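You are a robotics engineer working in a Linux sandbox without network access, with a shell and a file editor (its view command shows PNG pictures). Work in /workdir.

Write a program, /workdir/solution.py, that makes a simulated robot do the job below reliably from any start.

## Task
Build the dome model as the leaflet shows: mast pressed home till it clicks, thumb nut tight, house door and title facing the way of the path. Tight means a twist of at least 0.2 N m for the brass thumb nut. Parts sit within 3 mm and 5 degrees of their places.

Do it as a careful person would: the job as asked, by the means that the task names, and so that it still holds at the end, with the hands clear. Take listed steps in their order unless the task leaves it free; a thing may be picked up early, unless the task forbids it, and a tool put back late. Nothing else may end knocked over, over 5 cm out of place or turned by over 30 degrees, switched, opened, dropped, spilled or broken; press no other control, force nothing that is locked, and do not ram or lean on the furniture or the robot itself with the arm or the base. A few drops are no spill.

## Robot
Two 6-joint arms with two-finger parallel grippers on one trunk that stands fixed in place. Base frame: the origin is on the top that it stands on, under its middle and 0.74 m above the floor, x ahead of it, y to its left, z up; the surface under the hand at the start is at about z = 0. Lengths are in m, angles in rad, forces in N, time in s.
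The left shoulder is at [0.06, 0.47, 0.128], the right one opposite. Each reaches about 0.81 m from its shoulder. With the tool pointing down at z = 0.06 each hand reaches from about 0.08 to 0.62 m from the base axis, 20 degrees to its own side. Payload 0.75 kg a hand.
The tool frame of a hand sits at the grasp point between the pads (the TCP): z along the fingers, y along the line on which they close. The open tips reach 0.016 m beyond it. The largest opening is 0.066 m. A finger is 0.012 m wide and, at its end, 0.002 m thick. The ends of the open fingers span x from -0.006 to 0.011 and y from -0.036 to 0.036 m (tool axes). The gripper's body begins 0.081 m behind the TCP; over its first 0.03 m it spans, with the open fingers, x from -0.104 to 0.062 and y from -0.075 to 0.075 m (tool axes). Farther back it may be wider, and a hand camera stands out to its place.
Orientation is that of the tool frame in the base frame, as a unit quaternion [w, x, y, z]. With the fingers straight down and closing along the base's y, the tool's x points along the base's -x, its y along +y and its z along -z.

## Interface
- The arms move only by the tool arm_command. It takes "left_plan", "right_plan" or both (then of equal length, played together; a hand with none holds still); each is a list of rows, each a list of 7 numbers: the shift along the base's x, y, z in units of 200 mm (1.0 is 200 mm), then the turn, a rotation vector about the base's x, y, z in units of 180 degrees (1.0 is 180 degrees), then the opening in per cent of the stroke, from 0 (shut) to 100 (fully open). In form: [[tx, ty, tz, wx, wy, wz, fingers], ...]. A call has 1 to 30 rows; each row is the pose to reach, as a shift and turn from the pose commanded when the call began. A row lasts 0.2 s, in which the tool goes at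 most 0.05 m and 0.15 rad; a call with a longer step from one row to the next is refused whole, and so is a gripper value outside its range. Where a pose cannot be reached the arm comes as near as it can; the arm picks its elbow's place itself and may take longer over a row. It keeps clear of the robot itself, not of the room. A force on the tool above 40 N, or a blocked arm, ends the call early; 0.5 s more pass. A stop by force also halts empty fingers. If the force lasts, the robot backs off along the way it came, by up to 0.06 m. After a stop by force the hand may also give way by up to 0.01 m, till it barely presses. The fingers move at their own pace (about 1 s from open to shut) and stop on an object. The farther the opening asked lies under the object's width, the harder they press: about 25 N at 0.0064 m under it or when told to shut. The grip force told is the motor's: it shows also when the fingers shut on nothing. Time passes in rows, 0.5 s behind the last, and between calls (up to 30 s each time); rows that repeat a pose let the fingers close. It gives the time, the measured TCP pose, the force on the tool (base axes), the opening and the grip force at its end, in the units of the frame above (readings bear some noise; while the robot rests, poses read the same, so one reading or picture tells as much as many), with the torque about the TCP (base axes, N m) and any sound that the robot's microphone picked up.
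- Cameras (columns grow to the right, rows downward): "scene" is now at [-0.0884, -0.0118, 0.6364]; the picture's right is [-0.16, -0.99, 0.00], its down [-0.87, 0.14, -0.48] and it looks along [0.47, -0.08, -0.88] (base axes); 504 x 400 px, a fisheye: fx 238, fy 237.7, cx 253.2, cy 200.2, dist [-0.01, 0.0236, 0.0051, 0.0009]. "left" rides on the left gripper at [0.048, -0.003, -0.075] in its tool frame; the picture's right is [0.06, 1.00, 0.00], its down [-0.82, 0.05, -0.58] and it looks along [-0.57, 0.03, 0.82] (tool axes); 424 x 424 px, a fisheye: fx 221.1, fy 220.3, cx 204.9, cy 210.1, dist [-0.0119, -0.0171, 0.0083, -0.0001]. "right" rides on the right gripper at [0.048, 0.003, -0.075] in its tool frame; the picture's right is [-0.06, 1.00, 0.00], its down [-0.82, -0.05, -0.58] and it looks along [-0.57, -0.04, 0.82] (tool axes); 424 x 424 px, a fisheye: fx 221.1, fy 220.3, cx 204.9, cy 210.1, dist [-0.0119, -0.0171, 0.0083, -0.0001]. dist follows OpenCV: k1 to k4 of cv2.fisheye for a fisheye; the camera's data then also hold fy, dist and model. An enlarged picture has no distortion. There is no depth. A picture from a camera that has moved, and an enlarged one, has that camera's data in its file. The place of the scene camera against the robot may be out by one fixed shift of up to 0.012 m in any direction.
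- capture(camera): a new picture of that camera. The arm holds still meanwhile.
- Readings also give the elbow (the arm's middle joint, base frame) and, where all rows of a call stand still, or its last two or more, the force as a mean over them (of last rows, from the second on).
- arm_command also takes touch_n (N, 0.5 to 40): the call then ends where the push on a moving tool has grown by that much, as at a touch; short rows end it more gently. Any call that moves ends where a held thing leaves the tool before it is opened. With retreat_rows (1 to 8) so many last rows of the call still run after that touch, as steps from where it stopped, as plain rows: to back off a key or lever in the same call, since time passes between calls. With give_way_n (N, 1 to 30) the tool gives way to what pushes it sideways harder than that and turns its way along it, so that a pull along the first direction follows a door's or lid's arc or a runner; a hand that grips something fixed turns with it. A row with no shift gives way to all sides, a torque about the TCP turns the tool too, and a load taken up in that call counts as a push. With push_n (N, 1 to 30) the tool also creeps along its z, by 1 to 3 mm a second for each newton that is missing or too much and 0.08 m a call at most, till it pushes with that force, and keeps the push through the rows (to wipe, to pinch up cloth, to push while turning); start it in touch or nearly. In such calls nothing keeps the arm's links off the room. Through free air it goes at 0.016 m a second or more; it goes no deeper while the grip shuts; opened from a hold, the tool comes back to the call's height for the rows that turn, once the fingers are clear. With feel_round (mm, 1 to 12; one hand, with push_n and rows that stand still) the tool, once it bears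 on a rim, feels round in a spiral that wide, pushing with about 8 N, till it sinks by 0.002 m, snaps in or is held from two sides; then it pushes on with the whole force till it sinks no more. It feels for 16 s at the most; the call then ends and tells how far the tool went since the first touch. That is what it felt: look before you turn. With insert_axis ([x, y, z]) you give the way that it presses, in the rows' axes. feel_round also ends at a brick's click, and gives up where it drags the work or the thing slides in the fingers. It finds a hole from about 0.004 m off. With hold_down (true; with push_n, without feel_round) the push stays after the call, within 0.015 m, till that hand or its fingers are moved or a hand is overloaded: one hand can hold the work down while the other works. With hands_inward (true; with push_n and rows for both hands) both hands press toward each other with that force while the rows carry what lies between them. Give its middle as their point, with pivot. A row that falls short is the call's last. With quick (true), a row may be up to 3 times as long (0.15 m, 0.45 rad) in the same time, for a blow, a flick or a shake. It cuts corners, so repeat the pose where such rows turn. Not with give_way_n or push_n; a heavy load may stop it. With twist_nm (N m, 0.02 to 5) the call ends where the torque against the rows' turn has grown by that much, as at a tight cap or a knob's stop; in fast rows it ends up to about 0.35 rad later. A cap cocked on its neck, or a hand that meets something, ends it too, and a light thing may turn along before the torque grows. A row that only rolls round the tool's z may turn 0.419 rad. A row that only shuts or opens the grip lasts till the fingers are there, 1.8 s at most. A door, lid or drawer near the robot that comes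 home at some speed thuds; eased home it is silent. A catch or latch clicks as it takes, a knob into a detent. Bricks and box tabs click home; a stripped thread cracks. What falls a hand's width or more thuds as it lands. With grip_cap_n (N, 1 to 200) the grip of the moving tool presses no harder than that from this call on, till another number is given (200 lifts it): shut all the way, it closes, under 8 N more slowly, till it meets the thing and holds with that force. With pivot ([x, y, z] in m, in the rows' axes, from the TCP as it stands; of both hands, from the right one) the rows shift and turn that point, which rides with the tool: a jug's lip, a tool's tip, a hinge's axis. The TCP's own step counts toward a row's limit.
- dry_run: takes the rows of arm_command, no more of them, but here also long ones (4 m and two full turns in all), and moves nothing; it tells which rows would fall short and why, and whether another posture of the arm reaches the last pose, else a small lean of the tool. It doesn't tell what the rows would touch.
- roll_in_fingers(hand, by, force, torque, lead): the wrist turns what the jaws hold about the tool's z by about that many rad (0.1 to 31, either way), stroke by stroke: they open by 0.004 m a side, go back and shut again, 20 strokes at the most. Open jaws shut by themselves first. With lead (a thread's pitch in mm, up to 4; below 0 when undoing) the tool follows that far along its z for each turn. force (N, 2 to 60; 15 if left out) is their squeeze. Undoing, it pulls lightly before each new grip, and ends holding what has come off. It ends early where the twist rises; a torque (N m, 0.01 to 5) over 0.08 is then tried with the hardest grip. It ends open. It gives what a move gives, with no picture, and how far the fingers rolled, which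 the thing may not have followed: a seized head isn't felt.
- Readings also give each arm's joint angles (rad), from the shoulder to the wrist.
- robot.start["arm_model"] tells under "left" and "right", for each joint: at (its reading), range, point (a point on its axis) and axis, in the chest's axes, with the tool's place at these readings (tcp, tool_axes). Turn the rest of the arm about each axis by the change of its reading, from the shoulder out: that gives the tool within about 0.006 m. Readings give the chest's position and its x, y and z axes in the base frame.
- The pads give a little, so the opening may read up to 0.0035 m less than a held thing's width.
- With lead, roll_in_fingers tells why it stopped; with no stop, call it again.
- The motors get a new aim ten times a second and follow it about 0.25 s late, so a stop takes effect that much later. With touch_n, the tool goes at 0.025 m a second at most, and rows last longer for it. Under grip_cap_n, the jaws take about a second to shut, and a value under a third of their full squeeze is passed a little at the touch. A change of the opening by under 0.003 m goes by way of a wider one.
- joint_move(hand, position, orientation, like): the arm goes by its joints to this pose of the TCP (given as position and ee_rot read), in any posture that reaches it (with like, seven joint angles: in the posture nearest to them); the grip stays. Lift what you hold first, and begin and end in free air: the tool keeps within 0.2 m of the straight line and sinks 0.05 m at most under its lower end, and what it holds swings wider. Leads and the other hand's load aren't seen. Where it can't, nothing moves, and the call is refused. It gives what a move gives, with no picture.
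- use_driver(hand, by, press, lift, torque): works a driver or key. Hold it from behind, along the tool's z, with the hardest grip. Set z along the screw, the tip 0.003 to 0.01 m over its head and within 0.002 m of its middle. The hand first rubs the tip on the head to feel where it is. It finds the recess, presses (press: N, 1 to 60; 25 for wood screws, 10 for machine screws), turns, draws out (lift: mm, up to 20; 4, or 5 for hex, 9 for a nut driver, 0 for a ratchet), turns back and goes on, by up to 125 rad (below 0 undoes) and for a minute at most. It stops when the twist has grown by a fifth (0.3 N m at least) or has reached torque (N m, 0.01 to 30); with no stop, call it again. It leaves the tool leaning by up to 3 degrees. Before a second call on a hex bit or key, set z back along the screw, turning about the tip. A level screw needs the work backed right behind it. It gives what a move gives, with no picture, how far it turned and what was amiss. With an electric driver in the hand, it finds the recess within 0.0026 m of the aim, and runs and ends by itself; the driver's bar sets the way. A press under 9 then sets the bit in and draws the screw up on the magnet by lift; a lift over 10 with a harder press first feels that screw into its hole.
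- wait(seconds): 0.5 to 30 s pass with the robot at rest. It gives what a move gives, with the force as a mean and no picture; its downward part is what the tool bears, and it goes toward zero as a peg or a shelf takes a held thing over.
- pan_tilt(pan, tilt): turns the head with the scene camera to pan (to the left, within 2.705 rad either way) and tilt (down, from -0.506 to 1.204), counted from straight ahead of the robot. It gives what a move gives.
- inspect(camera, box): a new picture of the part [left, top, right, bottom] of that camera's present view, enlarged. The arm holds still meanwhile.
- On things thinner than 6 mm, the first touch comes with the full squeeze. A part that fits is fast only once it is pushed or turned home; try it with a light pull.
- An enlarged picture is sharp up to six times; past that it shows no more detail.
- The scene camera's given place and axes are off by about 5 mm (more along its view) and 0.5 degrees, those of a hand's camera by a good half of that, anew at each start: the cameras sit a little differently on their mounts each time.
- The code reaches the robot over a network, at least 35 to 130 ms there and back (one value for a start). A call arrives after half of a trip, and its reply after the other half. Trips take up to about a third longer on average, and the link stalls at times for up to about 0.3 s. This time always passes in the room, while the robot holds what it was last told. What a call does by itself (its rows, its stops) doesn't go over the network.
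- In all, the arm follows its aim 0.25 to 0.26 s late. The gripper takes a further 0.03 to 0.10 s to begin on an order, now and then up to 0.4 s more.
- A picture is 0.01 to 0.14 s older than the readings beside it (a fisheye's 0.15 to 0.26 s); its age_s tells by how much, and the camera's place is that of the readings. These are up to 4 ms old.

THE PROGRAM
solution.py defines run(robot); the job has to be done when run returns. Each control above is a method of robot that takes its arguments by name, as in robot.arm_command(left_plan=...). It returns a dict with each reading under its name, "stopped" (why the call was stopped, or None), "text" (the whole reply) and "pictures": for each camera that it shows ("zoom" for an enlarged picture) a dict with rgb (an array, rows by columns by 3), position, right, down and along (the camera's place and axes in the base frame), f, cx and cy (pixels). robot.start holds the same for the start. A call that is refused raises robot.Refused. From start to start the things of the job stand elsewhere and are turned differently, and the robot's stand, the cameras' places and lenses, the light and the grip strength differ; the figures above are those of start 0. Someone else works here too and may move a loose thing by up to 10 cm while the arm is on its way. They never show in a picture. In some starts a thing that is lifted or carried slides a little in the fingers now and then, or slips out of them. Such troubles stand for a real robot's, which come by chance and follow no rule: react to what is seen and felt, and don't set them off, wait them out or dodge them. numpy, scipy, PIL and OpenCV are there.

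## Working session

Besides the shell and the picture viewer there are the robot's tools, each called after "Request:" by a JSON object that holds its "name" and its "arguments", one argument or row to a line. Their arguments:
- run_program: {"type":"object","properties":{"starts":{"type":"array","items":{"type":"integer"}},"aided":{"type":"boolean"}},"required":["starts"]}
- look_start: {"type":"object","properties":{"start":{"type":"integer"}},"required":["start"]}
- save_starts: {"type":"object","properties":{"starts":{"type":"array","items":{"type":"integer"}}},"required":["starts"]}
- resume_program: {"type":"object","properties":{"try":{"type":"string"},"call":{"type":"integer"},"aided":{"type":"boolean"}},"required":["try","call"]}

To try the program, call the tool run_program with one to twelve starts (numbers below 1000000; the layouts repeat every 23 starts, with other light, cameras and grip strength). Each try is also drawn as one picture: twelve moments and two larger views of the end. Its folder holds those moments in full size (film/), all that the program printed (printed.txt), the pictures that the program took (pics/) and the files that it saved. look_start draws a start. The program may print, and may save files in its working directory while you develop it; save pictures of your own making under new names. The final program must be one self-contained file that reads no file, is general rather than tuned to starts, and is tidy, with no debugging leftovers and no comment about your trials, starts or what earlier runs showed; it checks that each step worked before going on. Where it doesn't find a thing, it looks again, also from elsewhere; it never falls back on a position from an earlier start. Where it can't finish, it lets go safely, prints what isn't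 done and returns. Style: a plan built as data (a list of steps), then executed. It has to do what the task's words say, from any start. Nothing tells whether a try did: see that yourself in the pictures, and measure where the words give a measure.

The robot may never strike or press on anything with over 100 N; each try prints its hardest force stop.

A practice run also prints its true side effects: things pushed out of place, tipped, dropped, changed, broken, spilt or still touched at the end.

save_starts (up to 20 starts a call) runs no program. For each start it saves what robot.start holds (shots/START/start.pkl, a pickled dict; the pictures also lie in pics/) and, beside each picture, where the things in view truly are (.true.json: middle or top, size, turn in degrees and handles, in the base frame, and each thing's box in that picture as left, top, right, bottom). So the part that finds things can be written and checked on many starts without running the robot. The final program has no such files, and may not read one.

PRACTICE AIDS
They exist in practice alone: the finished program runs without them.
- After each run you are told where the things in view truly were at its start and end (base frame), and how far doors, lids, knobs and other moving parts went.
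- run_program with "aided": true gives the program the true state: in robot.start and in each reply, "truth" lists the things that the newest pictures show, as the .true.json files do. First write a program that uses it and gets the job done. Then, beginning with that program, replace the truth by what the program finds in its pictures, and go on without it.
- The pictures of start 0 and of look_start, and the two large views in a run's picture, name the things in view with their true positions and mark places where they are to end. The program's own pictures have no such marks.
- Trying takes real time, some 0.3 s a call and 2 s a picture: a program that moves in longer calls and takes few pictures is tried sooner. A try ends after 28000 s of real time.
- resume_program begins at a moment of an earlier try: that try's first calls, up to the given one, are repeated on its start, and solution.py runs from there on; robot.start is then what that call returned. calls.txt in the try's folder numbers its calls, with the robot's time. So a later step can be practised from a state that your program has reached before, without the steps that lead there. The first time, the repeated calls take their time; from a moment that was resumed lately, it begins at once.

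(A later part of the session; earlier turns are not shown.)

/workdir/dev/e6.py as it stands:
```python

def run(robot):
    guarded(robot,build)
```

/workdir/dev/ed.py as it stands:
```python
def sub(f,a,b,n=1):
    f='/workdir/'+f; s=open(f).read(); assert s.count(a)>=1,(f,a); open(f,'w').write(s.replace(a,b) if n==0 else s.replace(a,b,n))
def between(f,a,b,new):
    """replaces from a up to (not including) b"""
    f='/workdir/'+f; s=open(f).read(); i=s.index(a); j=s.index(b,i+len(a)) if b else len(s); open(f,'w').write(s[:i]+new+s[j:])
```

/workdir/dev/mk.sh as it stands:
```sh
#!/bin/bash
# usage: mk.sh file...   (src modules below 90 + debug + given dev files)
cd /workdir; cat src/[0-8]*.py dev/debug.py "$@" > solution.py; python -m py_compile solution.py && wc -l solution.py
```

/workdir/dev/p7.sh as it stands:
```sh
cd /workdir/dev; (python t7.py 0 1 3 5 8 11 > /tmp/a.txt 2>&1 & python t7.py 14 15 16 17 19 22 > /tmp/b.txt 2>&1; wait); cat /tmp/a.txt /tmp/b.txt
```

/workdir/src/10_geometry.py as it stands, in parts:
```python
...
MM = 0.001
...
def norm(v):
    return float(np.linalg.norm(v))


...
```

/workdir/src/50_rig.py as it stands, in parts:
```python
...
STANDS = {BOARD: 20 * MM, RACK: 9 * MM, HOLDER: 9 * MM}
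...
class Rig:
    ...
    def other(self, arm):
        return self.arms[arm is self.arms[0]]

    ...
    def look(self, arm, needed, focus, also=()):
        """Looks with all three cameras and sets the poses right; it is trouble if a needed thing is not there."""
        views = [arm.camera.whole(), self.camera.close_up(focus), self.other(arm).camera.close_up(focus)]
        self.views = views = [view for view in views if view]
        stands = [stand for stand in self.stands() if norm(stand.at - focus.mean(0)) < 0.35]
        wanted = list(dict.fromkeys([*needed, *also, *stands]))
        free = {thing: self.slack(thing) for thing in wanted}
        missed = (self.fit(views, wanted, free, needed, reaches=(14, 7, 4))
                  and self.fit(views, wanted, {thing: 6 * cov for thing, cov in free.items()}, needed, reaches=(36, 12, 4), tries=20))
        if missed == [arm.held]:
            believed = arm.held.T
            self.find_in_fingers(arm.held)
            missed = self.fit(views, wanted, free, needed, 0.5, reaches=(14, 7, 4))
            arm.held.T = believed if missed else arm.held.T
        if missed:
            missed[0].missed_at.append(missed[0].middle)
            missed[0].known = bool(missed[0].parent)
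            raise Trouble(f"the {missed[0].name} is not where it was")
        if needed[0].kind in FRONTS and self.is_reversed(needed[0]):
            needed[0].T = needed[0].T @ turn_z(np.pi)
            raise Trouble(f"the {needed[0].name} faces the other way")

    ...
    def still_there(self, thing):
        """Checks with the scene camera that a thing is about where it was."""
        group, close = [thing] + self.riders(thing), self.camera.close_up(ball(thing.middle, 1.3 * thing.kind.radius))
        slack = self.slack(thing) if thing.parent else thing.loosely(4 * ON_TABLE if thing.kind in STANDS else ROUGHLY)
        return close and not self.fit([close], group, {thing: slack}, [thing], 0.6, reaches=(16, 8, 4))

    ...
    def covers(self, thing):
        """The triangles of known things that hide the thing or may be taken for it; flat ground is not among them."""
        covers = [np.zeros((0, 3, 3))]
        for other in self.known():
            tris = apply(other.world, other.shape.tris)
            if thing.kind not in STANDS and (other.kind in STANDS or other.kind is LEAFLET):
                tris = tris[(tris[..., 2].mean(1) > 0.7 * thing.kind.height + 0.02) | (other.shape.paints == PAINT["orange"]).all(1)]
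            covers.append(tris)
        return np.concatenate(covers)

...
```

View /workdir/v/a.png

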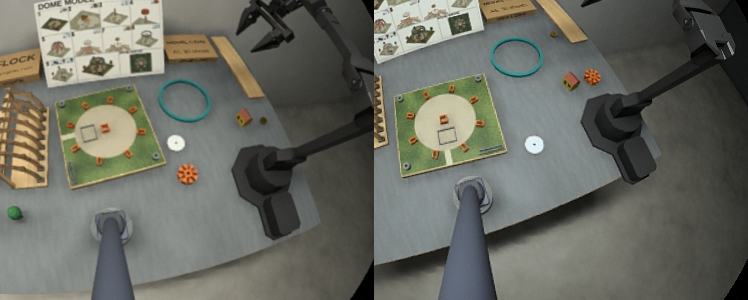

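```bash
cd /workdir; cat > /tmp/e.py <<'EOF'
import sys; sys.path.insert(0,'/workdir/dev')
from ed import *
sub('src/50_rig.py','''                tris = tris[(tris[..., 2].mean(1) > 0.7 * thing.kind.height + 0.02) | (other''','''                high = tris[..., 2].mean(1) > 0.7 * thing.kind.height + 0.02 * (other.kind in STANDS)
                tris = tris[high | (other''')
sub('src/50_rig.py','''            missed[0].known = bool(missed[0].parent)
''','')
sub('src/50_rig.py','''        """Checks with the scene camera that a thing is about where it was."""
''','''        """Checks with the scene camera that a thing is about where it was, unless a close look has just denied it."""
        if not thing.parent and any(norm(place - thing.middle) < MM for place in thing.missed_at):
            return False
''')
EOF
python /tmp/e.py; cd dev; (python t7.py 3 > /tmp/a.txt 2>&1 & python t7.py 17 > /tmp/b.txt 2>&1; wait); cat /tmp/a.txt /tmp/b.txt | cut -c1-300; cd ..; dev/mk.sh dev/e6.py
```

```text
3 yaw -0 | red tree ok n3 d3 0.77/0.39 0.74/0.38 0.77/0.46 | green tree 1 ok n2 d2 0.74/0.47 0.81/0.67 | green tree 2 ok n4 d3 0.53/0.50 0.72/0.33 0.70/0.35 0.72/0.28 [0.9, 0.87, 0.85] [0.92, 0.79, 0.9] 88s
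17 yaw -1 | green tree 1 ok n4 d2 0.70/0.50 0.73/0.51 0.73/0.50 0.74/0.50 | green tree 2 ok n4 d3 0.79/0.27 0.81/0.37 0.72/0.31 0.82/0.36 [0.92, 0.9, 0.88] [0.91, 0.81, 0.87] 88s
2101 solution.py
```

Request:
{"name": "run_program", "arguments": {
  "starts": [26,27,28,29,30,31,33,37,39,40,43,45],
  "aided": true
}}

```text
start 26: the program ran to its end; ended at 1581 s after 1374 calls; force stops 0; side effects: none; picture: runs/027_start26/film.png
truly, at the start (base frame, m): site board middle [0.234, 0.013, 0.018], turned -95.0 degrees; plywood rib middle [0.249, 0.257, 0.074], turned -91.0 degrees; plywood rib middle [0.283, 0.256, 0.074], turned -91.0 degrees; plywood rib middle [0.317, 0.255, 0.074], turned -91.0 degrees; plywood rib middle [0.351, 0.255, 0.074], turned -91.0 degrees; plywood rib middle [0.385, 0.254, 0.074], turned -91.0 degrees; plywood rib middle [0.419, 0.253, 0.074], turned -91.0 degrees; plywood rib middle [0.453, 0.252, 0.074], turned -91.0 degrees; plywood rib middle [0.487, 0.251, 0.074], turned -91.0 degrees; green model tree middle [0.414, 0.449, 0.038], turned -179.0 degrees; green model tree middle [0.547, 0.354, 0.038], turned -110.0 degrees; red model tree middle [0.36, 0.359, 0.047], turned 179.0 degrees; title plate middle [0.239, 0.372, 0.026], turned -89.0 degrees; model house middle [0.235, -0.401, 0.023], turned -166.0 degrees; crown hub middle [0.236, -0.491, 0.009], turned -17.0 degrees; clamp disc middle [0.082, -0.203, 0.004], turned 158.0 degrees
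truly, at the end (base frame, m): site board middle [0.233, 0.009, 0.018], turned -96.0 degrees; plywood rib middle [0.251, -0.051, 0.085], turned -73.0 degrees; plywood rib middle [0.289, -0.021, 0.085], turned -28.0 degrees; plywood rib middle [0.204, -0.046, 0.085], turned -119.0 degrees; plywood rib middle [0.294, 0.027, 0.085], turned 17.0 degrees; plywood rib middle [0.173, -0.009, 0.085], turned -164.0 degrees; plywood rib middle [0.263, 0.065, 0.085], turned 62.0 degrees; plywood rib middle [0.178, 0.039, 0.085], turned 151.0 degrees; plywood rib middle [0.216, 0.07, 0.085], turned 107.0 degrees; green model tree middle [0.33, -0.127, 0.058], turned -166.0 degrees; green model tree middle [0.356, 0.123, 0.058], turned -166.0 degrees; red model tree middle [0.135, 0.145, 0.058], turned -166.0 degrees; title plate middle [0.103, -0.085, 0.037], turned -96.0 degrees; model house middle [0.184, 0.015, 0.043], turned -96.0 degrees; crown hub middle [0.234, 0.009, 0.142], turned 84.0 degrees; clamp disc middle [0.233, 0.009, 0.155], turned 154.0 degrees
The dome model is built.

start 27: the program ran to its end; ended at 1541 s after 1393 calls; force stops 0; side effects: none; picture: runs/027_start27/film.png
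truly, at the start (base frame, m): site board middle [0.325, 0.059, 0.018], turned 9.0 degrees; plywood rib middle [0.178, 0.311, 0.074], turned -91.0 degrees; plywood rib middle [0.212, 0.31, 0.074], turned -91.0 degrees; plywood rib middle [0.246, 0.309, 0.074], turned -91.0 degrees; plywood rib middle [0.28, 0.309, 0.074], turned -91.0 degrees; plywood rib middle [0.314, 0.308, 0.074], turned -91.0 degrees; plywood rib middle [0.348, 0.307, 0.074], turned -91.0 degrees; plywood rib middle [0.382, 0.306, 0.074], turned -91.0 degrees; plywood rib middle [0.416, 0.306, 0.074], turned -91.0 degrees; green model tree middle [0.52, 0.447, 0.038], turned -168.0 degrees; green model tree middle [0.528, 0.286, 0.038], turned -110.0 degrees; red model tree middle [0.345, 0.548, 0.038], turned 68.0 degrees; title plate middle [0.212, 0.425, 0.026], turned -89.0 degrees; model house middle [0.184, -0.262, 0.023], turned 173.0 degrees; crown hub middle [0.216, -0.445, 0.009], turned -85.0 degrees; clamp disc middle [0.095, -0.153, 0.004], turned -61.0 degrees
truly, at the end (base frame, m): site board middle [0.336, 0.047, 0.018], turned -5.0 degrees; plywood rib middle [0.355, -0.013, 0.085], turned -73.0 degrees; plywood rib middle [0.392, 0.017, 0.085], turned -28.0 degrees; plywood rib middle [0.307, -0.009, 0.085], turned -118.0 degrees; plywood rib middle [0.396, 0.065, 0.085], turned 17.0 degrees; plywood rib middle [0.276, 0.028, 0.085], turned -163.0 degrees; plywood rib middle [0.365, 0.102, 0.085], turned 62.0 degrees; plywood rib middle [0.28, 0.076, 0.085], turned 152.0 degrees; plywood rib middle [0.318, 0.107, 0.085], turned 107.0 degrees; green model tree middle [0.52, 0.447, 0.038], turned -168.0 degrees; green model tree middle [0.528, 0.286, 0.038], turned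 -110.0 degrees; red model tree middle [0.345, 0.548, 0.038], turned 68.0 degrees; title plate middle [0.212, 0.424, 0.026], turned -89.0 degrees; model house middle [0.332, -0.003, 0.043], turned -5.0 degrees; crown hub middle [0.336, 0.046, 0.142], turned 175.0 degrees; clamp disc middle [0.336, 0.047, 0.155], turned -148.0 degrees
Stopped: the left arm was stopped: stopped in row 5 (left hand): the held thing left the tool; the commanded pose is now the measured one. Not done: nut, ring, red tree, green tree 1, green tree 2, title.

start 28: the program ran to its end; ended at 1493 s after 1330 calls; force stops 0; side effects: none; picture: runs/027_start28/film.png
truly, at the start (base frame, m): site board middle [0.321, 0.022, 0.018], turned -1.0 degrees; plywood rib middle [0.249, 0.252, 0.074], turned -85.0 degrees; plywood rib middle [0.283, 0.255, 0.074], turned -85.0 degrees; plywood rib middle [0.317, 0.258, 0.074], turned -85.0 degrees; plywood rib middle [0.351, 0.261, 0.074], turned -85.0 degrees; plywood rib middle [0.384, 0.264, 0.074], turned -85.0 degrees; plywood rib middle [0.418, 0.267, 0.074], turned -85.0 degrees; plywood rib middle [0.452, 0.271, 0.074], turned -85.0 degrees; plywood rib middle [0.486, 0.274, 0.074], turned -85.0 degrees; green model tree middle [0.552, 0.329, 0.038], turned -159.0 degrees; green model tree middle [0.155, 0.278, 0.038], turned -154.0 degrees; red model tree middle [0.411, 0.445, 0.038], turned 147.0 degrees; title plate middle [0.25, 0.385, 0.026], turned -90.0 degrees; model house middle [0.1, -0.138, 0.023], turned -67.0 degrees; crown hub middle [0.163, -0.307, 0.009], turned 18.0 degrees; clamp disc middle [0.273, -0.166, 0.004], turned 179.0 degrees
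truly, at the end (base frame, m): site board middle [0.323, 0.017, 0.018], turned -10.0 degrees; plywood rib middle [0.337, -0.044, 0.085], turned -77.0 degrees; plywood rib middle [0.376, -0.016, 0.085], turned -32.0 degrees; plywood rib middle [0.289, -0.036, 0.085], turned -122.0 degrees; plywood rib middle [0.384, 0.031, 0.085], turned 13.0 degrees; plywood rib middle [0.261, 0.004, 0.085], turned -168.0 degrees; plywood rib middle [0.357, 0.071, 0.085], turned 58.0 degrees; plywood rib middle [0.27, 0.051, 0.085], turned 148.0 degrees; plywood rib middle [0.309, 0.079, 0.085], turned 103.0 degrees; green model tree middle [0.552, 0.329, 0.038], turned -159.0 degrees; green model tree middle [0.155, 0.278, 0.038], turned -154.0 degrees; red model tree middle [0.411, 0.445, 0.038], turned 147.0 degrees; title plate middle [0.25, 0.386, 0.026], turned -90.0 degrees; model house middle [0.314, -0.031, 0.043], turned -10.0 degrees; crown hub middle [0.323, 0.018, 0.142], turned -100.0 degrees; clamp disc middle [0.323, 0.018, 0.155], turned -162.0 degrees
Stopped: no grasp takes the nut to its place. Not done: nut, ring, red tree, green tree 1, green tree 2, title.

start 29: the program ran to its end; ended at 1422 s after 1337 calls; force stops 0; side effects: none; picture: runs/027_start29/film.png
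truly, at the start (base frame, m): site board middle [0.35, 0.016, 0.018], turned -84.0 degrees; plywood rib middle [0.179, 0.272, 0.074], turned -93.0 degrees; plywood rib middle [0.213, 0.27, 0.074], turned -93.0 degrees; plywood rib middle [0.247, 0.268, 0.074], turned -93.0 degrees; plywood rib middle [0.281, 0.266, 0.074], turned -93.0 degrees; plywood rib middle [0.315, 0.264, 0.074], turned -93.0 degrees; plywood rib middle [0.349, 0.263, 0.074], turned -93.0 degrees; plywood rib middle [0.383, 0.261, 0.074], turned -93.0 degrees; plywood rib middle [0.417, 0.259, 0.074], turned -93.0 degrees; green model tree middle [0.161, 0.377, 0.038], turned -63.0 degrees; green model tree middle [0.25, 0.468, 0.038], turned 177.0 degrees; red model tree middle [0.326, 0.517, 0.038], turned 25.0 degrees; title plate middle [0.255, 0.38, 0.026], turned -89.0 degrees; model house middle [0.183, -0.348, 0.023], turned -139.0 degrees; crown hub middle [0.11, -0.232, 0.009], turned -28.0 degrees; clamp disc middle [0.242, -0.228, 0.004], turned -46.0 degrees
truly, at the end (base frame, m): site board middle [0.333, 0.026, 0.018], turned -90.0 degrees; plywood rib middle [0.357, -0.033, 0.085], turned -67.0 degrees; plywood rib middle [0.391, 0.002, 0.085], turned -22.0 degrees; plywood rib middle [0.309, -0.033, 0.085], turned -112.0 degrees; plywood rib middle [0.391, 0.05, 0.085], turned 23.0 degrees; plywood rib middle [0.275, 0.001, 0.085], turned -157.0 degrees; plywood rib middle [0.356, 0.084, 0.085], turned 67.0 degrees; plywood rib middle [0.274, 0.049, 0.085], turned 158.0 degrees; plywood rib middle [0.309, 0.084, 0.085], turned 113.0 degrees; green model tree middle [0.161, 0.377, 0.038], turned -63.0 degrees; green model tree middle [0.25, 0.468, 0.038], turned 177.0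 degrees; red model tree middle [0.326, 0.517, 0.038], turned 25.0 degrees; title plate middle [0.255, 0.381, 0.026], turned -89.0 degrees; model house middle [0.283, 0.025, 0.043], turned -90.0 degrees; crown hub middle [0.333, 0.026, 0.142], turned -180.0 degrees; clamp disc middle [0.332, 0.026, 0.155], turned -10.0 degrees
Stopped: no grasp takes the nut to its place. Not done: nut, ring, red tree, green tree 1, green tree 2, title.

start 30: the program ran to its end; ended at 1724 s after 1449 calls; force stops 0; side effects: none; picture: runs/027_start30/film.png
truly, at the start (base frame, m): site board middle [0.268, 0.003, 0.018], turned -90.0 degrees; plywood rib middle [0.233, 0.263, 0.074], turned -95.0 degrees; plywood rib middle [0.267, 0.261, 0.074], turned -95.0 degrees; plywood rib middle [0.301, 0.258, 0.074], turned -95.0 degrees; plywood rib middle [0.335, 0.255, 0.074], turned -95.0 degrees; plywood rib middle [0.368, 0.252, 0.074], turned -95.0 degrees; plywood rib middle [0.402, 0.249, 0.074], turned -95.0 degrees; plywood rib middle [0.436, 0.247, 0.074], turned -95.0 degrees; plywood rib middle [0.47, 0.244, 0.074], turned -95.0 degrees; green model tree middle [0.043, 0.081, 0.038], turned 60.0 degrees; green model tree middle [0.312, 0.492, 0.038], turned 105.0 degrees; red model tree middle [0.555, 0.414, 0.038], turned 129.0 degrees; title plate middle [0.243, 0.378, 0.026], turned -87.0 degrees; model house middle [0.476, -0.023, 0.023], turned 7.0 degrees; crown hub middle [0.243, -0.525, 0.009], turned -64.0 degrees; clamp disc middle [0.225, -0.263, 0.004], turned 151.0 degrees
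truly, at the end (base frame, m): site board middle [0.266, 0.008, 0.018], turned -92.0 degrees; plywood rib middle [0.287, -0.051, 0.085], turned -71.0 degrees; plywood rib middle [0.323, -0.019, 0.085], turned -26.0 degrees; plywood rib middle [0.239, -0.05, 0.085], turned -116.0 degrees; plywood rib middle [0.325, 0.03, 0.085], turned 19.0 degrees; plywood rib middle [0.206, -0.014, 0.085], turned -161.0 degrees; plywood rib middle [0.293, 0.066, 0.085], turned 64.0 degrees; plywood rib middle [0.208, 0.035, 0.085], turned 154.0 degrees; plywood rib middle [0.244, 0.068, 0.085], turned 109.0 degrees; green model tree middle [0.373, -0.121, 0.058], turned -82.0 degrees; green model tree middle [0.381, 0.13, 0.058], turned 38.0 degrees; red model tree middle [0.159, 0.138, 0.058], turned 79.0 degrees; title plate middle [0.466, -0.009, 0.002], turned -91.0 degrees; model house middle [0.216, 0.01, 0.043], turned -92.0 degrees; crown hub middle [0.266, 0.008, 0.142], turned -96.0 degrees; clamp disc middle [0.266, 0.008, 0.155], turned -179.0 degrees
Stopped: no grasp takes the title to its place. Not done: title.

start 31: the program ran to its end; ended at 2292 s after 2225 calls; force stops 0; side effects: none; picture: runs/027_start31/film.png
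truly, at the start (base frame, m): site board middle [0.234, 0.056, 0.018], turned -96.0 degrees; plywood rib middle [0.188, 0.297, 0.074], turned -87.0 degrees; plywood rib middle [0.222, 0.298, 0.074], turned -87.0 degrees; plywood rib middle [0.256, 0.3, 0.074], turned -87.0 degrees; plywood rib middle [0.29, 0.301, 0.074], turned -87.0 degrees; plywood rib middle [0.323, 0.303, 0.074], turned -87.0 degrees; plywood rib middle [0.358, 0.304, 0.074], turned -87.0 degrees; plywood rib middle [0.392, 0.306, 0.074], turned -87.0 degrees; plywood rib middle [0.426, 0.307, 0.074], turned -87.0 degrees; green model tree middle [0.323, 0.298, 0.047], turned 90.0 degrees; green model tree middle [0.388, 0.518, 0.038], turned 67.0 degrees; red model tree middle [0.356, 0.46, 0.047], turned 110.0 degrees; title plate middle [0.2, 0.435, 0.026], turned -90.0 degrees; model house middle [0.444, 0.033, 0.023], turned 118.0 degrees; crown hub middle [0.129, -0.17, 0.009], turned -165.0 degrees; clamp disc middle [0.142, -0.261, 0.004], turned -34.0 degrees
truly, at the end (base frame, m): site board middle [0.23, 0.059, 0.018], turned -97.0 degrees; plywood rib middle [0.246, -0.002, 0.085], turned -75.0 degrees; plywood rib middle [0.284, 0.028, 0.085], turned -30.0 degrees; plywood rib middle [0.199, 0.004, 0.085], turned -120.0 degrees; plywood rib middle [0.291, 0.076, 0.085], turned 15.0 degrees; plywood rib middle [0.169, 0.042, 0.085], turned -165.0 degrees; plywood rib middle [0.261, 0.114, 0.085], turned 60.0 degrees; plywood rib middle [0.175, 0.09, 0.085], turned 150.0 degrees; plywood rib middle [0.213, 0.12, 0.085], turned 105.0 degrees; green model tree middle [0.355, 0.169, 0.058], turned -167.0 degrees; green model tree middle [0.324, -0.081, 0.058], turned -87.0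 degrees; red model tree middle [0.136, 0.199, 0.058], turned 32.0 degrees; title plate middle [0.243, 0.434, 0.026], turned -90.0 degrees; model house middle [0.18, 0.065, 0.043], turned -97.0 degrees; crown hub middle [0.23, 0.059, 0.142], turned -96.0 degrees; clamp disc middle [0.229, 0.059, 0.155], turned -106.0 degrees
Stopped: no grasp takes the title to its place. Not done: title.

start 33: the program ran to its end; ended at 1649 s after 1451 calls; force stops 0; side effects: none; picture: runs/027_start33/film.png
truly, at the start (base frame, m): site board middle [0.249, 0.025, 0.018], turned 169.0 degrees; plywood rib middle [0.262, 0.265, 0.074], turned -91.0 degrees; plywood rib middle [0.296, 0.264, 0.074], turned -91.0 degrees; plywood rib middle [0.33, 0.263, 0.074], turned -91.0 degrees; plywood rib middle [0.364, 0.263, 0.074], turned -91.0 degrees; plywood rib middle [0.398, 0.262, 0.074], turned -91.0 degrees; plywood rib middle [0.432, 0.261, 0.074], turned -91.0 degrees; plywood rib middle [0.466, 0.26, 0.074], turned -91.0 degrees; plywood rib middle [0.5, 0.26, 0.074], turned -91.0 degrees; green model tree middle [0.409, 0.469, 0.038], turned 92.0 degrees; green model tree middle [0.172, 0.383, 0.038], turned 93.0 degrees; red model tree middle [0.504, 0.368, 0.047], turned -64.0 degrees; title plate middle [0.287, 0.378, 0.026], turned -86.0 degrees; model house middle [0.08, -0.246, 0.023], turned -19.0 degrees; crown hub middle [0.23, -0.196, 0.009], turned 141.0 degrees; clamp disc middle [0.202, -0.365, 0.004], turned -24.0 degrees
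truly, at the end (base frame, m): site board middle [0.243, 0.032, 0.018], turned 167.0 degrees; plywood rib middle [0.254, -0.03, 0.085], turned -80.0 degrees; plywood rib middle [0.295, -0.004, 0.085], turned -35.0 degrees; plywood rib middle [0.208, -0.02, 0.085], turned -125.0 degrees; plywood rib middle [0.305, 0.043, 0.085], turned 10.0 degrees; plywood rib middle [0.181, 0.021, 0.085], turned -170.0 degrees; plywood rib middle [0.28, 0.083, 0.085], turned 55.0 degrees; plywood rib middle [0.192, 0.068, 0.085], turned 145.0 degrees; plywood rib middle [0.233, 0.094, 0.085], turned 100.0 degrees; green model tree middle [0.097, -0.048, 0.058], turned 56.0 degrees; green model tree middle [0.343, -0.103, 0.058], turned 57.0 degrees; red model tree middle [0.391, 0.113, 0.058], turned -23.0 degrees; title plate middle [0.164, 0.172, 0.037], turned 167.0 degrees; model house middle [0.255, 0.081, 0.043], turned 167.0 degrees; crown hub middle [0.244, 0.032, 0.142], turned 168.0 degrees; clamp disc middle [0.243, 0.032, 0.155], turned -127.0 degrees
The dome model is built.

start 37: the program ran to its end; ended at 1588 s after 1327 calls; force stops 0; side effects: none; picture: runs/027_start37/film.png
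truly, at the start (base frame, m): site board middle [0.258, 0.005, 0.018], turned -169.0 degrees; plywood rib middle [0.277, 0.255, 0.074], turned -91.0 degrees; plywood rib middle [0.311, 0.255, 0.074], turned -91.0 degrees; plywood rib middle [0.345, 0.254, 0.074], turned -91.0 degrees; plywood rib middle [0.379, 0.254, 0.074], turned -91.0 degrees; plywood rib middle [0.413, 0.253, 0.074], turned -91.0 degrees; plywood rib middle [0.447, 0.253, 0.074], turned -91.0 degrees; plywood rib middle [0.481, 0.252, 0.074], turned -91.0 degrees; plywood rib middle [0.515, 0.251, 0.074], turned -91.0 degrees; green model tree middle [0.315, 0.456, 0.038], turned 107.0 degrees; green model tree middle [0.393, 0.39, 0.047], turned -38.0 degrees; red model tree middle [0.561, 0.437, 0.038], turned 70.0 degrees; title plate middle [0.194, 0.364, 0.026], turned -88.0 degrees; model house middle [0.252, -0.435, 0.023], turned 70.0 degrees; crown hub middle [0.098, -0.2, 0.009], turned -180.0 degrees; clamp disc middle [0.206, -0.27, 0.004], turned 123.0 degrees
truly, at the end (base frame, m): site board middle [0.256, -0.001, 0.018], turned -170.0 degrees; plywood rib middle [0.289, -0.055, 0.085], turned -58.0 degrees; plywood rib middle [0.241, -0.062, 0.085], turned -103.0 degrees; plywood rib middle [0.317, -0.015, 0.085], turned -12.0 degrees; plywood rib middle [0.202, -0.034, 0.085], turned -148.0 degrees; plywood rib middle [0.309, 0.032, 0.085], turned 32.0 degrees; plywood rib middle [0.194, 0.013, 0.085], turned 167.0 degrees; plywood rib middle [0.27, 0.06, 0.085], turned 77.0 degrees; plywood rib middle [0.222, 0.052, 0.085], turned 122.0 degrees; green model tree middle [0.15, -0.131, 0.058], turned 39.0 degrees; green model tree middle [0.399, -0.09, 0.058], turned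 1.0 degrees; red model tree middle [0.362, 0.129, 0.058], turned 40.0 degrees; title plate middle [0.129, 0.1, 0.037], turned -170.0 degrees; model house middle [0.247, 0.049, 0.043], turned -170.0 degrees; crown hub middle [0.256, -0.001, 0.142], turned -171.0 degrees; clamp disc middle [0.255, -0.001, 0.155], turned 148.0 degrees
The dome model is built.

start 39: the program ran to its end; ended at 1811 s after 1616 calls; force stops 0; side effects: none; picture: runs/027_start39/film.png
truly, at the start (base frame, m): site board middle [0.33, 0.009, 0.018], turned -87.0 degrees; plywood rib middle [0.235, 0.26, 0.074], turned -93.0 degrees; plywood rib middle [0.269, 0.258, 0.074], turned -93.0 degrees; plywood rib middle [0.303, 0.256, 0.074], turned -93.0 degrees; plywood rib middle [0.337, 0.254, 0.074], turned -93.0 degrees; plywood rib middle [0.371, 0.253, 0.074], turned -93.0 degrees; plywood rib middle [0.405, 0.251, 0.074], turned -93.0 degrees; plywood rib middle [0.439, 0.249, 0.074], turned -93.0 degrees; plywood rib middle [0.472, 0.247, 0.074], turned -93.0 degrees; green model tree middle [0.545, 0.461, 0.038], turned 176.0 degrees; green model tree middle [0.203, 0.19, 0.017], turned -162.0 degrees; red model tree middle [0.305, 0.493, 0.038], turned 129.0 degrees; title plate middle [0.269, 0.371, 0.026], turned -90.0 degrees; model house middle [0.112, -0.338, 0.023], turned 103.0 degrees; crown hub middle [0.362, -0.436, 0.009], turned -105.0 degrees; clamp disc middle [0.246, -0.211, 0.004], turned 126.0 degrees
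truly, at the end (base frame, m): site board middle [0.301, -0.024, 0.018], turned -88.0 degrees; plywood rib middle [0.327, -0.082, 0.086], turned -66.0 degrees; plywood rib middle [0.361, -0.046, 0.086], turned -21.0 degrees; plywood rib middle [0.278, -0.083, 0.086], turned -111.0 degrees; plywood rib middle [0.359, 0.002, 0.086], turned 23.0 degrees; plywood rib middle [0.242, -0.049, 0.086], turned -156.0 degrees; plywood rib middle [0.324, 0.036, 0.086], turned 69.0 degrees; plywood rib middle [0.242, 0.0, 0.086], turned 159.0 degrees; plywood rib middle [0.275, 0.035, 0.086], turned 114.0 degrees; green model tree middle [0.409, 0.105, 0.058], turned 120.0 degrees; green model tree middle [0.415, -0.146, 0.058], turned 162.0 degrees; red model tree middle [0.187, 0.099, 0.058], turned 41.0 degrees; title plate middle [0.184, -0.134, 0.037], turned -88.0 degrees; model house middle [0.252, -0.024, 0.043], turned -88.0 degrees; crown hub middle [0.301, -0.023, 0.143], turned -89.0 degrees; clamp disc middle [0.301, -0.022, 0.156], turned 102.0 degrees
The dome model is built.

start 40: the program ran to its end; ended at 1482 s after 1283 calls; force stops 0; side effects: none; picture: runs/027_start40/film.png
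truly, at the start (base frame, m): site board middle [0.262, 0.024, 0.018], turned -3.0 degrees; plywood rib middle [0.227, 0.273, 0.074], turned -90.0 degrees; plywood rib middle [0.261, 0.273, 0.074], turned -90.0 degrees; plywood rib middle [0.295, 0.273, 0.074], turned -90.0 degrees; plywood rib middle [0.329, 0.273, 0.074], turned -90.0 degrees; plywood rib middle [0.363, 0.273, 0.074], turned -90.0 degrees; plywood rib middle [0.397, 0.272, 0.074], turned -90.0 degrees; plywood rib middle [0.431, 0.272, 0.074], turned -90.0 degrees; plywood rib middle [0.465, 0.272, 0.074], turned -90.0 degrees; green model tree middle [0.338, 0.48, 0.038], turned 94.0 degrees; green model tree middle [0.56, 0.313, 0.038], turned -44.0 degrees; red model tree middle [0.462, 0.156, 0.038], turned -113.0 degrees; title plate middle [0.237, 0.426, 0.026], turned -89.0 degrees; model house middle [0.348, -0.348, 0.023], turned -158.0 degrees; crown hub middle [0.477, -0.126, 0.009], turned 85.0 degrees; clamp disc middle [0.11, -0.257, 0.004], turned -48.0 degrees
truly, at the end (base frame, m): site board middle [0.254, 0.026, 0.018], turned -4.0 degrees; plywood rib middle [0.274, -0.033, 0.085], turned -72.0 degrees; plywood rib middle [0.31, -0.002, 0.085], turned -27.0 degrees; plywood rib middle [0.226, -0.03, 0.085], turned -117.0 degrees; plywood rib middle [0.313, 0.046, 0.085], turned 18.0 degrees; plywood rib middle [0.194, 0.006, 0.085], turned -162.0 degrees; plywood rib middle [0.282, 0.082, 0.085], turned 63.0 degrees; plywood rib middle [0.197, 0.054, 0.085], turned 153.0 degrees; plywood rib middle [0.234, 0.086, 0.085], turned 108.0 degrees; green model tree middle [0.338, 0.48, 0.038], turned 94.0 degrees; green model tree middle [0.56, 0.313, 0.038], turned -44.0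 degrees; red model tree middle [0.462, 0.156, 0.038], turned -113.0 degrees; title plate middle [0.236, 0.426, 0.026], turned -89.0 degrees; model house middle [0.25, -0.023, 0.043], turned -4.0 degrees; crown hub middle [0.254, 0.026, 0.142], turned 177.0 degrees; clamp disc middle [0.254, 0.026, 0.155], turned -35.0 degrees
Stopped: the left arm was stopped: stopped in row 5 (left hand): the held thing left the tool; the commanded pose is now the measured one. Not done: nut, ring, red tree, green tree 1, green tree 2, title.

start 43: the program ran to its end; ended at 1594 s after 1319 calls; force stops 0; side effects: none; picture: runs/027_start43/film.png
truly, at the start (base frame, m): site board middle [0.345, -0.049, 0.018], turned -88.0 degrees; plywood rib middle [0.239, 0.195, 0.074], turned -89.0 degrees; plywood rib middle [0.273, 0.195, 0.074], turned -89.0 degrees; plywood rib middle [0.307, 0.196, 0.074], turned -89.0 degrees; plywood rib middle [0.341, 0.197, 0.074], turned -89.0 degrees; plywood rib middle [0.375, 0.198, 0.074], turned -89.0 degrees; plywood rib middle [0.408, 0.198, 0.074], turned -89.0 degrees; plywood rib middle [0.442, 0.199, 0.074], turned -89.0 degrees; plywood rib middle [0.476, 0.2, 0.074], turned -89.0 degrees; green model tree middle [0.382, 0.425, 0.038], turned -5.0 degrees; green model tree middle [0.166, 0.227, 0.038], turned -9.0 degrees; red model tree middle [0.209, 0.351, 0.038], turned 22.0 degrees; title plate middle [0.297, 0.328, 0.026], turned -95.0 degrees; model house middle [0.237, -0.266, 0.023], turned -56.0 degrees; crown hub middle [0.241, -0.514, 0.009], turned 157.0 degrees; clamp disc middle [0.331, -0.571, 0.004], turned -120.0 degrees
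truly, at the end (base frame, m): site board middle [0.344, -0.047, 0.018], turned -87.0 degrees; plywood rib middle [0.37, -0.105, 0.085], turned -65.0 degrees; plywood rib middle [0.403, -0.069, 0.085], turned -20.0 degrees; plywood rib middle [0.366, 0.012, 0.085], turned 70.0 degrees; plywood rib middle [0.322, -0.106, 0.085], turned -110.0 degrees; plywood rib middle [0.402, -0.021, 0.085], turned 25.0 degrees; plywood rib middle [0.287, -0.074, 0.085], turned -155.0 degrees; plywood rib middle [0.429, 0.22, 0.081], turned -91.0 degrees; plywood rib middle [0.476, 0.2, 0.074], turned -89.0 degrees; green model tree middle [0.382, 0.425, 0.038], turned -5.0 degrees; green model tree middle [0.166, 0.227, 0.038], turned -9.0 degrees; red model tree middle [0.209, 0.351, 0.038], turned 22.0 degrees; title plate middle [0.297, 0.329, 0.026], turned -95.0 degrees; model house middle [0.294, -0.049, 0.043], turned -88.0 degrees; crown hub middle [0.344, -0.047, 0.142], turned -90.0 degrees; clamp disc middle [0.331, -0.571, 0.004], turned -120.0 degrees
Stopped: the rib 7 is not where it was. Not done: rib 7, rib 8, disc, nut, ring, red tree, green tree 1, green tree 2, title.

start 45: the program ran to its end; ended at 1569 s after 1425 calls; force stops 0; side effects: none; picture: runs/027_start45/film.png
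truly, at the start (base frame, m): site board middle [0.243, -0.041, 0.018], turned -93.0 degrees; plywood rib middle [0.112, 0.219, 0.074], turned -90.0 degrees; plywood rib middle [0.146, 0.22, 0.074], turned -90.0 degrees; plywood rib middle [0.18, 0.22, 0.074], turned -90.0 degrees; plywood rib middle [0.214, 0.22, 0.074], turned -90.0 degrees; plywood rib middle [0.248, 0.22, 0.074], turned -90.0 degrees; plywood rib middle [0.282, 0.221, 0.074], turned -90.0 degrees; plywood rib middle [0.316, 0.221, 0.074], turned -90.0 degrees; plywood rib middle [0.35, 0.221, 0.074], turned -90.0 degrees; green model tree middle [0.432, 0.246, 0.038], turned 60.0 degrees; green model tree middle [0.396, 0.531, 0.029], turned 123.0 degrees; red model tree middle [0.252, 0.428, 0.038], turned 60.0 degrees; title plate middle [0.15, 0.335, 0.026], turned -90.0 degrees; model house middle [0.027, -0.121, 0.023], turned -60.0 degrees; crown hub middle [0.215, -0.546, 0.009], turned -26.0 degrees; clamp disc middle [0.085, -0.255, 0.004], turned -168.0 degrees
truly, at the end (base frame, m): site board middle [0.242, -0.043, 0.018], turned -93.0 degrees; plywood rib middle [0.264, -0.102, 0.085], turned -70.0 degrees; plywood rib middle [0.215, -0.099, 0.085], turned -115.0 degrees; plywood rib middle [0.299, -0.069, 0.085], turned -25.0 degrees; plywood rib middle [0.183, -0.064, 0.085], turned -161.0 degrees; plywood rib middle [0.302, -0.021, 0.085], turned 20.0 degrees; plywood rib middle [0.185, -0.016, 0.085], turned 154.0 degrees; plywood rib middle [0.27, 0.014, 0.085], turned 64.0 degrees; plywood rib middle [0.221, 0.017, 0.085], turned 110.0 degrees; green model tree middle [0.36, 0.078, 0.058], turned 36.0 degrees; green model tree middle [0.347, -0.173, 0.058], turned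 76.0 degrees; red model tree middle [0.138, 0.089, 0.058], turned -4.0 degrees; title plate middle [0.117, -0.144, 0.037], turned -93.0 degrees; model house middle [0.192, -0.04, 0.043], turned -93.0 degrees; crown hub middle [0.242, -0.043, 0.142], turned 88.0 degrees; clamp disc middle [0.242, -0.043, 0.155], turned 165.0 degrees
The dome model is built.
```

```bash
cd /workdir; for s in 27 28 29 40; do python dev/tr.py 27:$s | grep -E '^[0-9]+ nut' | sed -E 's/ L[0-9.]+T?//g; s/ C[-0-9>.]+\/[0-9.]+//g; s/ F[0-9]+\([0-9.]+\)//g; s/\(left hand\)//g; s/; the commanded pose is now the measured one//g' | grep -v 'nut inf *$' | cut -c1-900 | head -4; echo; done
```

```text
761 nut 4.31 r0r0@5 l0l0 shut25.6 lower(1.3,z-0.2,0.1d) check(1.1,z-0.3,0.6d)
813 nut 0.83 l0l0 shut25.6 G24 lower(0.1,z7.1,0.2d) N7.0(h0.1,27) N7.0(h0.1,27) W0.13:4 N6.6(h2.5,26) shut25.6 N6.7(h0.6,27) W0.05:6 N5.9(h2.4,30) shut25.7 N5.8(h0.7,27) W0.06:0,0,2,0,4,9,3 N5.0(h1.7,29) shut25.6 N5.0(h0.1,26) W0.04:7 N4.1(h2.3,27) shut25.8 N4.2(h0.8,25) W0.07:7 N3.3(h0.7,25) shut25.7 N3.4(h1.1,25) W0.07:5 N2.5(h0.7,26) shut25.7 N2.5(h0.9,22) W0.09:2 N1.6(h1.7,24) shut25.9 N1.6(h1.3,24) W0.08:0,1,5,4,14,29,28,36,9 N0.9(h2.4,24) shut25.7 N1.1(h0.8,22) |1099 stopped in row 4 : the held thing left the tool |1099 TROUBLE the left arm was stopped: stopped in row 4 : the held thing left the tool
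1113 nut 1.02 l0l0 shut26.1 N1.0(h2.1,22) N0.9(h3.2,22) |1139 stopped in row 4 : the held thing left the tool |1139 TROUBLE the left arm was stopped: stopped in row 4 : the held thing left the tool
1153 nut 1.08 l1l0 shut25.7 N0.7(h0.4,21) N0.7(h1.6,21) |1190 stopped in row 4 : the held thing left the tool |1190 TROUBLE the left arm was stopped: stopped in row 4 : the held thing left the tool

750 nut inf  |750 TROUBLE no grasp takes the nut to its place
766 nut 5.25 r0r0@2 l0l0
768 nut 4.44 r0r0@2 l0l0
774 nut 5.11 r0r0@2 l0l0

737 nut inf  |737 TROUBLE no grasp takes the nut to its place
764 nut 4.87 r10r10@2 l0l0
785 nut 4.53 r10r10@2 l0l0
785 nut inf  |785 slides [(np.float64(6.1), 'board', array([-18.5, 15.3, -0. ]), 'left'), (np.float64(6.2), 'board', array([-24.6, 20.4, -0. ]), 'left'), (np.float64(inf), 'board', array([18.5, -15.3, 0. ]), 'right')] shut19.9 shut26.0 lower(1.3,z-0.2,0.9d) check(1.3,z-0.2,1.0d)

719 nut 7.67 r30r30@8 l0l0 shut26.3 lower(2.0,z-0.9,1.0d) check(2.8,z-0.9,1.2d) |768 TROUBLE no clear way for the right arm
785 nut 0.79 l0l0 shut26.6 lower(0.1,z6.4,0.2d) N6.4(h0.9,26) N6.3(h1.0,26) W0.08:2 N5.7(h3.7,23) shut26.6 N6.0(h0.5,26) W0.10:3 N4.9(h1.6,25) shut26.3 N5.0(h0.5,26) W0.05:6 N4.2(h1.5,26) shut26.3 N4.1(h0.3,26) W0.08:4 N3.1(h1.1,23) shut26.0 N3.2(h0.1,24) W0.08:2 N2.2(h0.6,24) shut25.8 N2.4(h0.4,23) W0.07:2 N1.5(h0.9,23) shut25.8 N1.6(h0.1,23) W0.02:0,0,6,7,5,9,8 N0.7(h1.0,23) shut26.0 N0.7(h1.1,23) W0.05:11,13,14,14,13,19,0,26,12 N0.2(h0.7,23) shut26.6 N0.3(h0.8,23) |1017 stopped in row 3 : the held thing left the tool |1017 TROUBLE the left arm was stopped: stopped in row 3 : the held thing left the tool
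1031 nut 1.05 l0l0 shut26.3 N0.6(h0.2,20) N0.5(h0.9,20) |1072 stopped in row 5 : the held thing left the tool |1072 TROUBLE the left arm was stopped: stopped in row 5 : the held thing left the tool
1086 nut 1.02 l0l0 shut25.8 N0.4(h0.4,20) N0.4(h1.5,20) |1125 stopped in row 4 : the held thing left the tool |1125 TROUBLE the left arm was stopped: stopped in row 4 : the held thing left the tool
```

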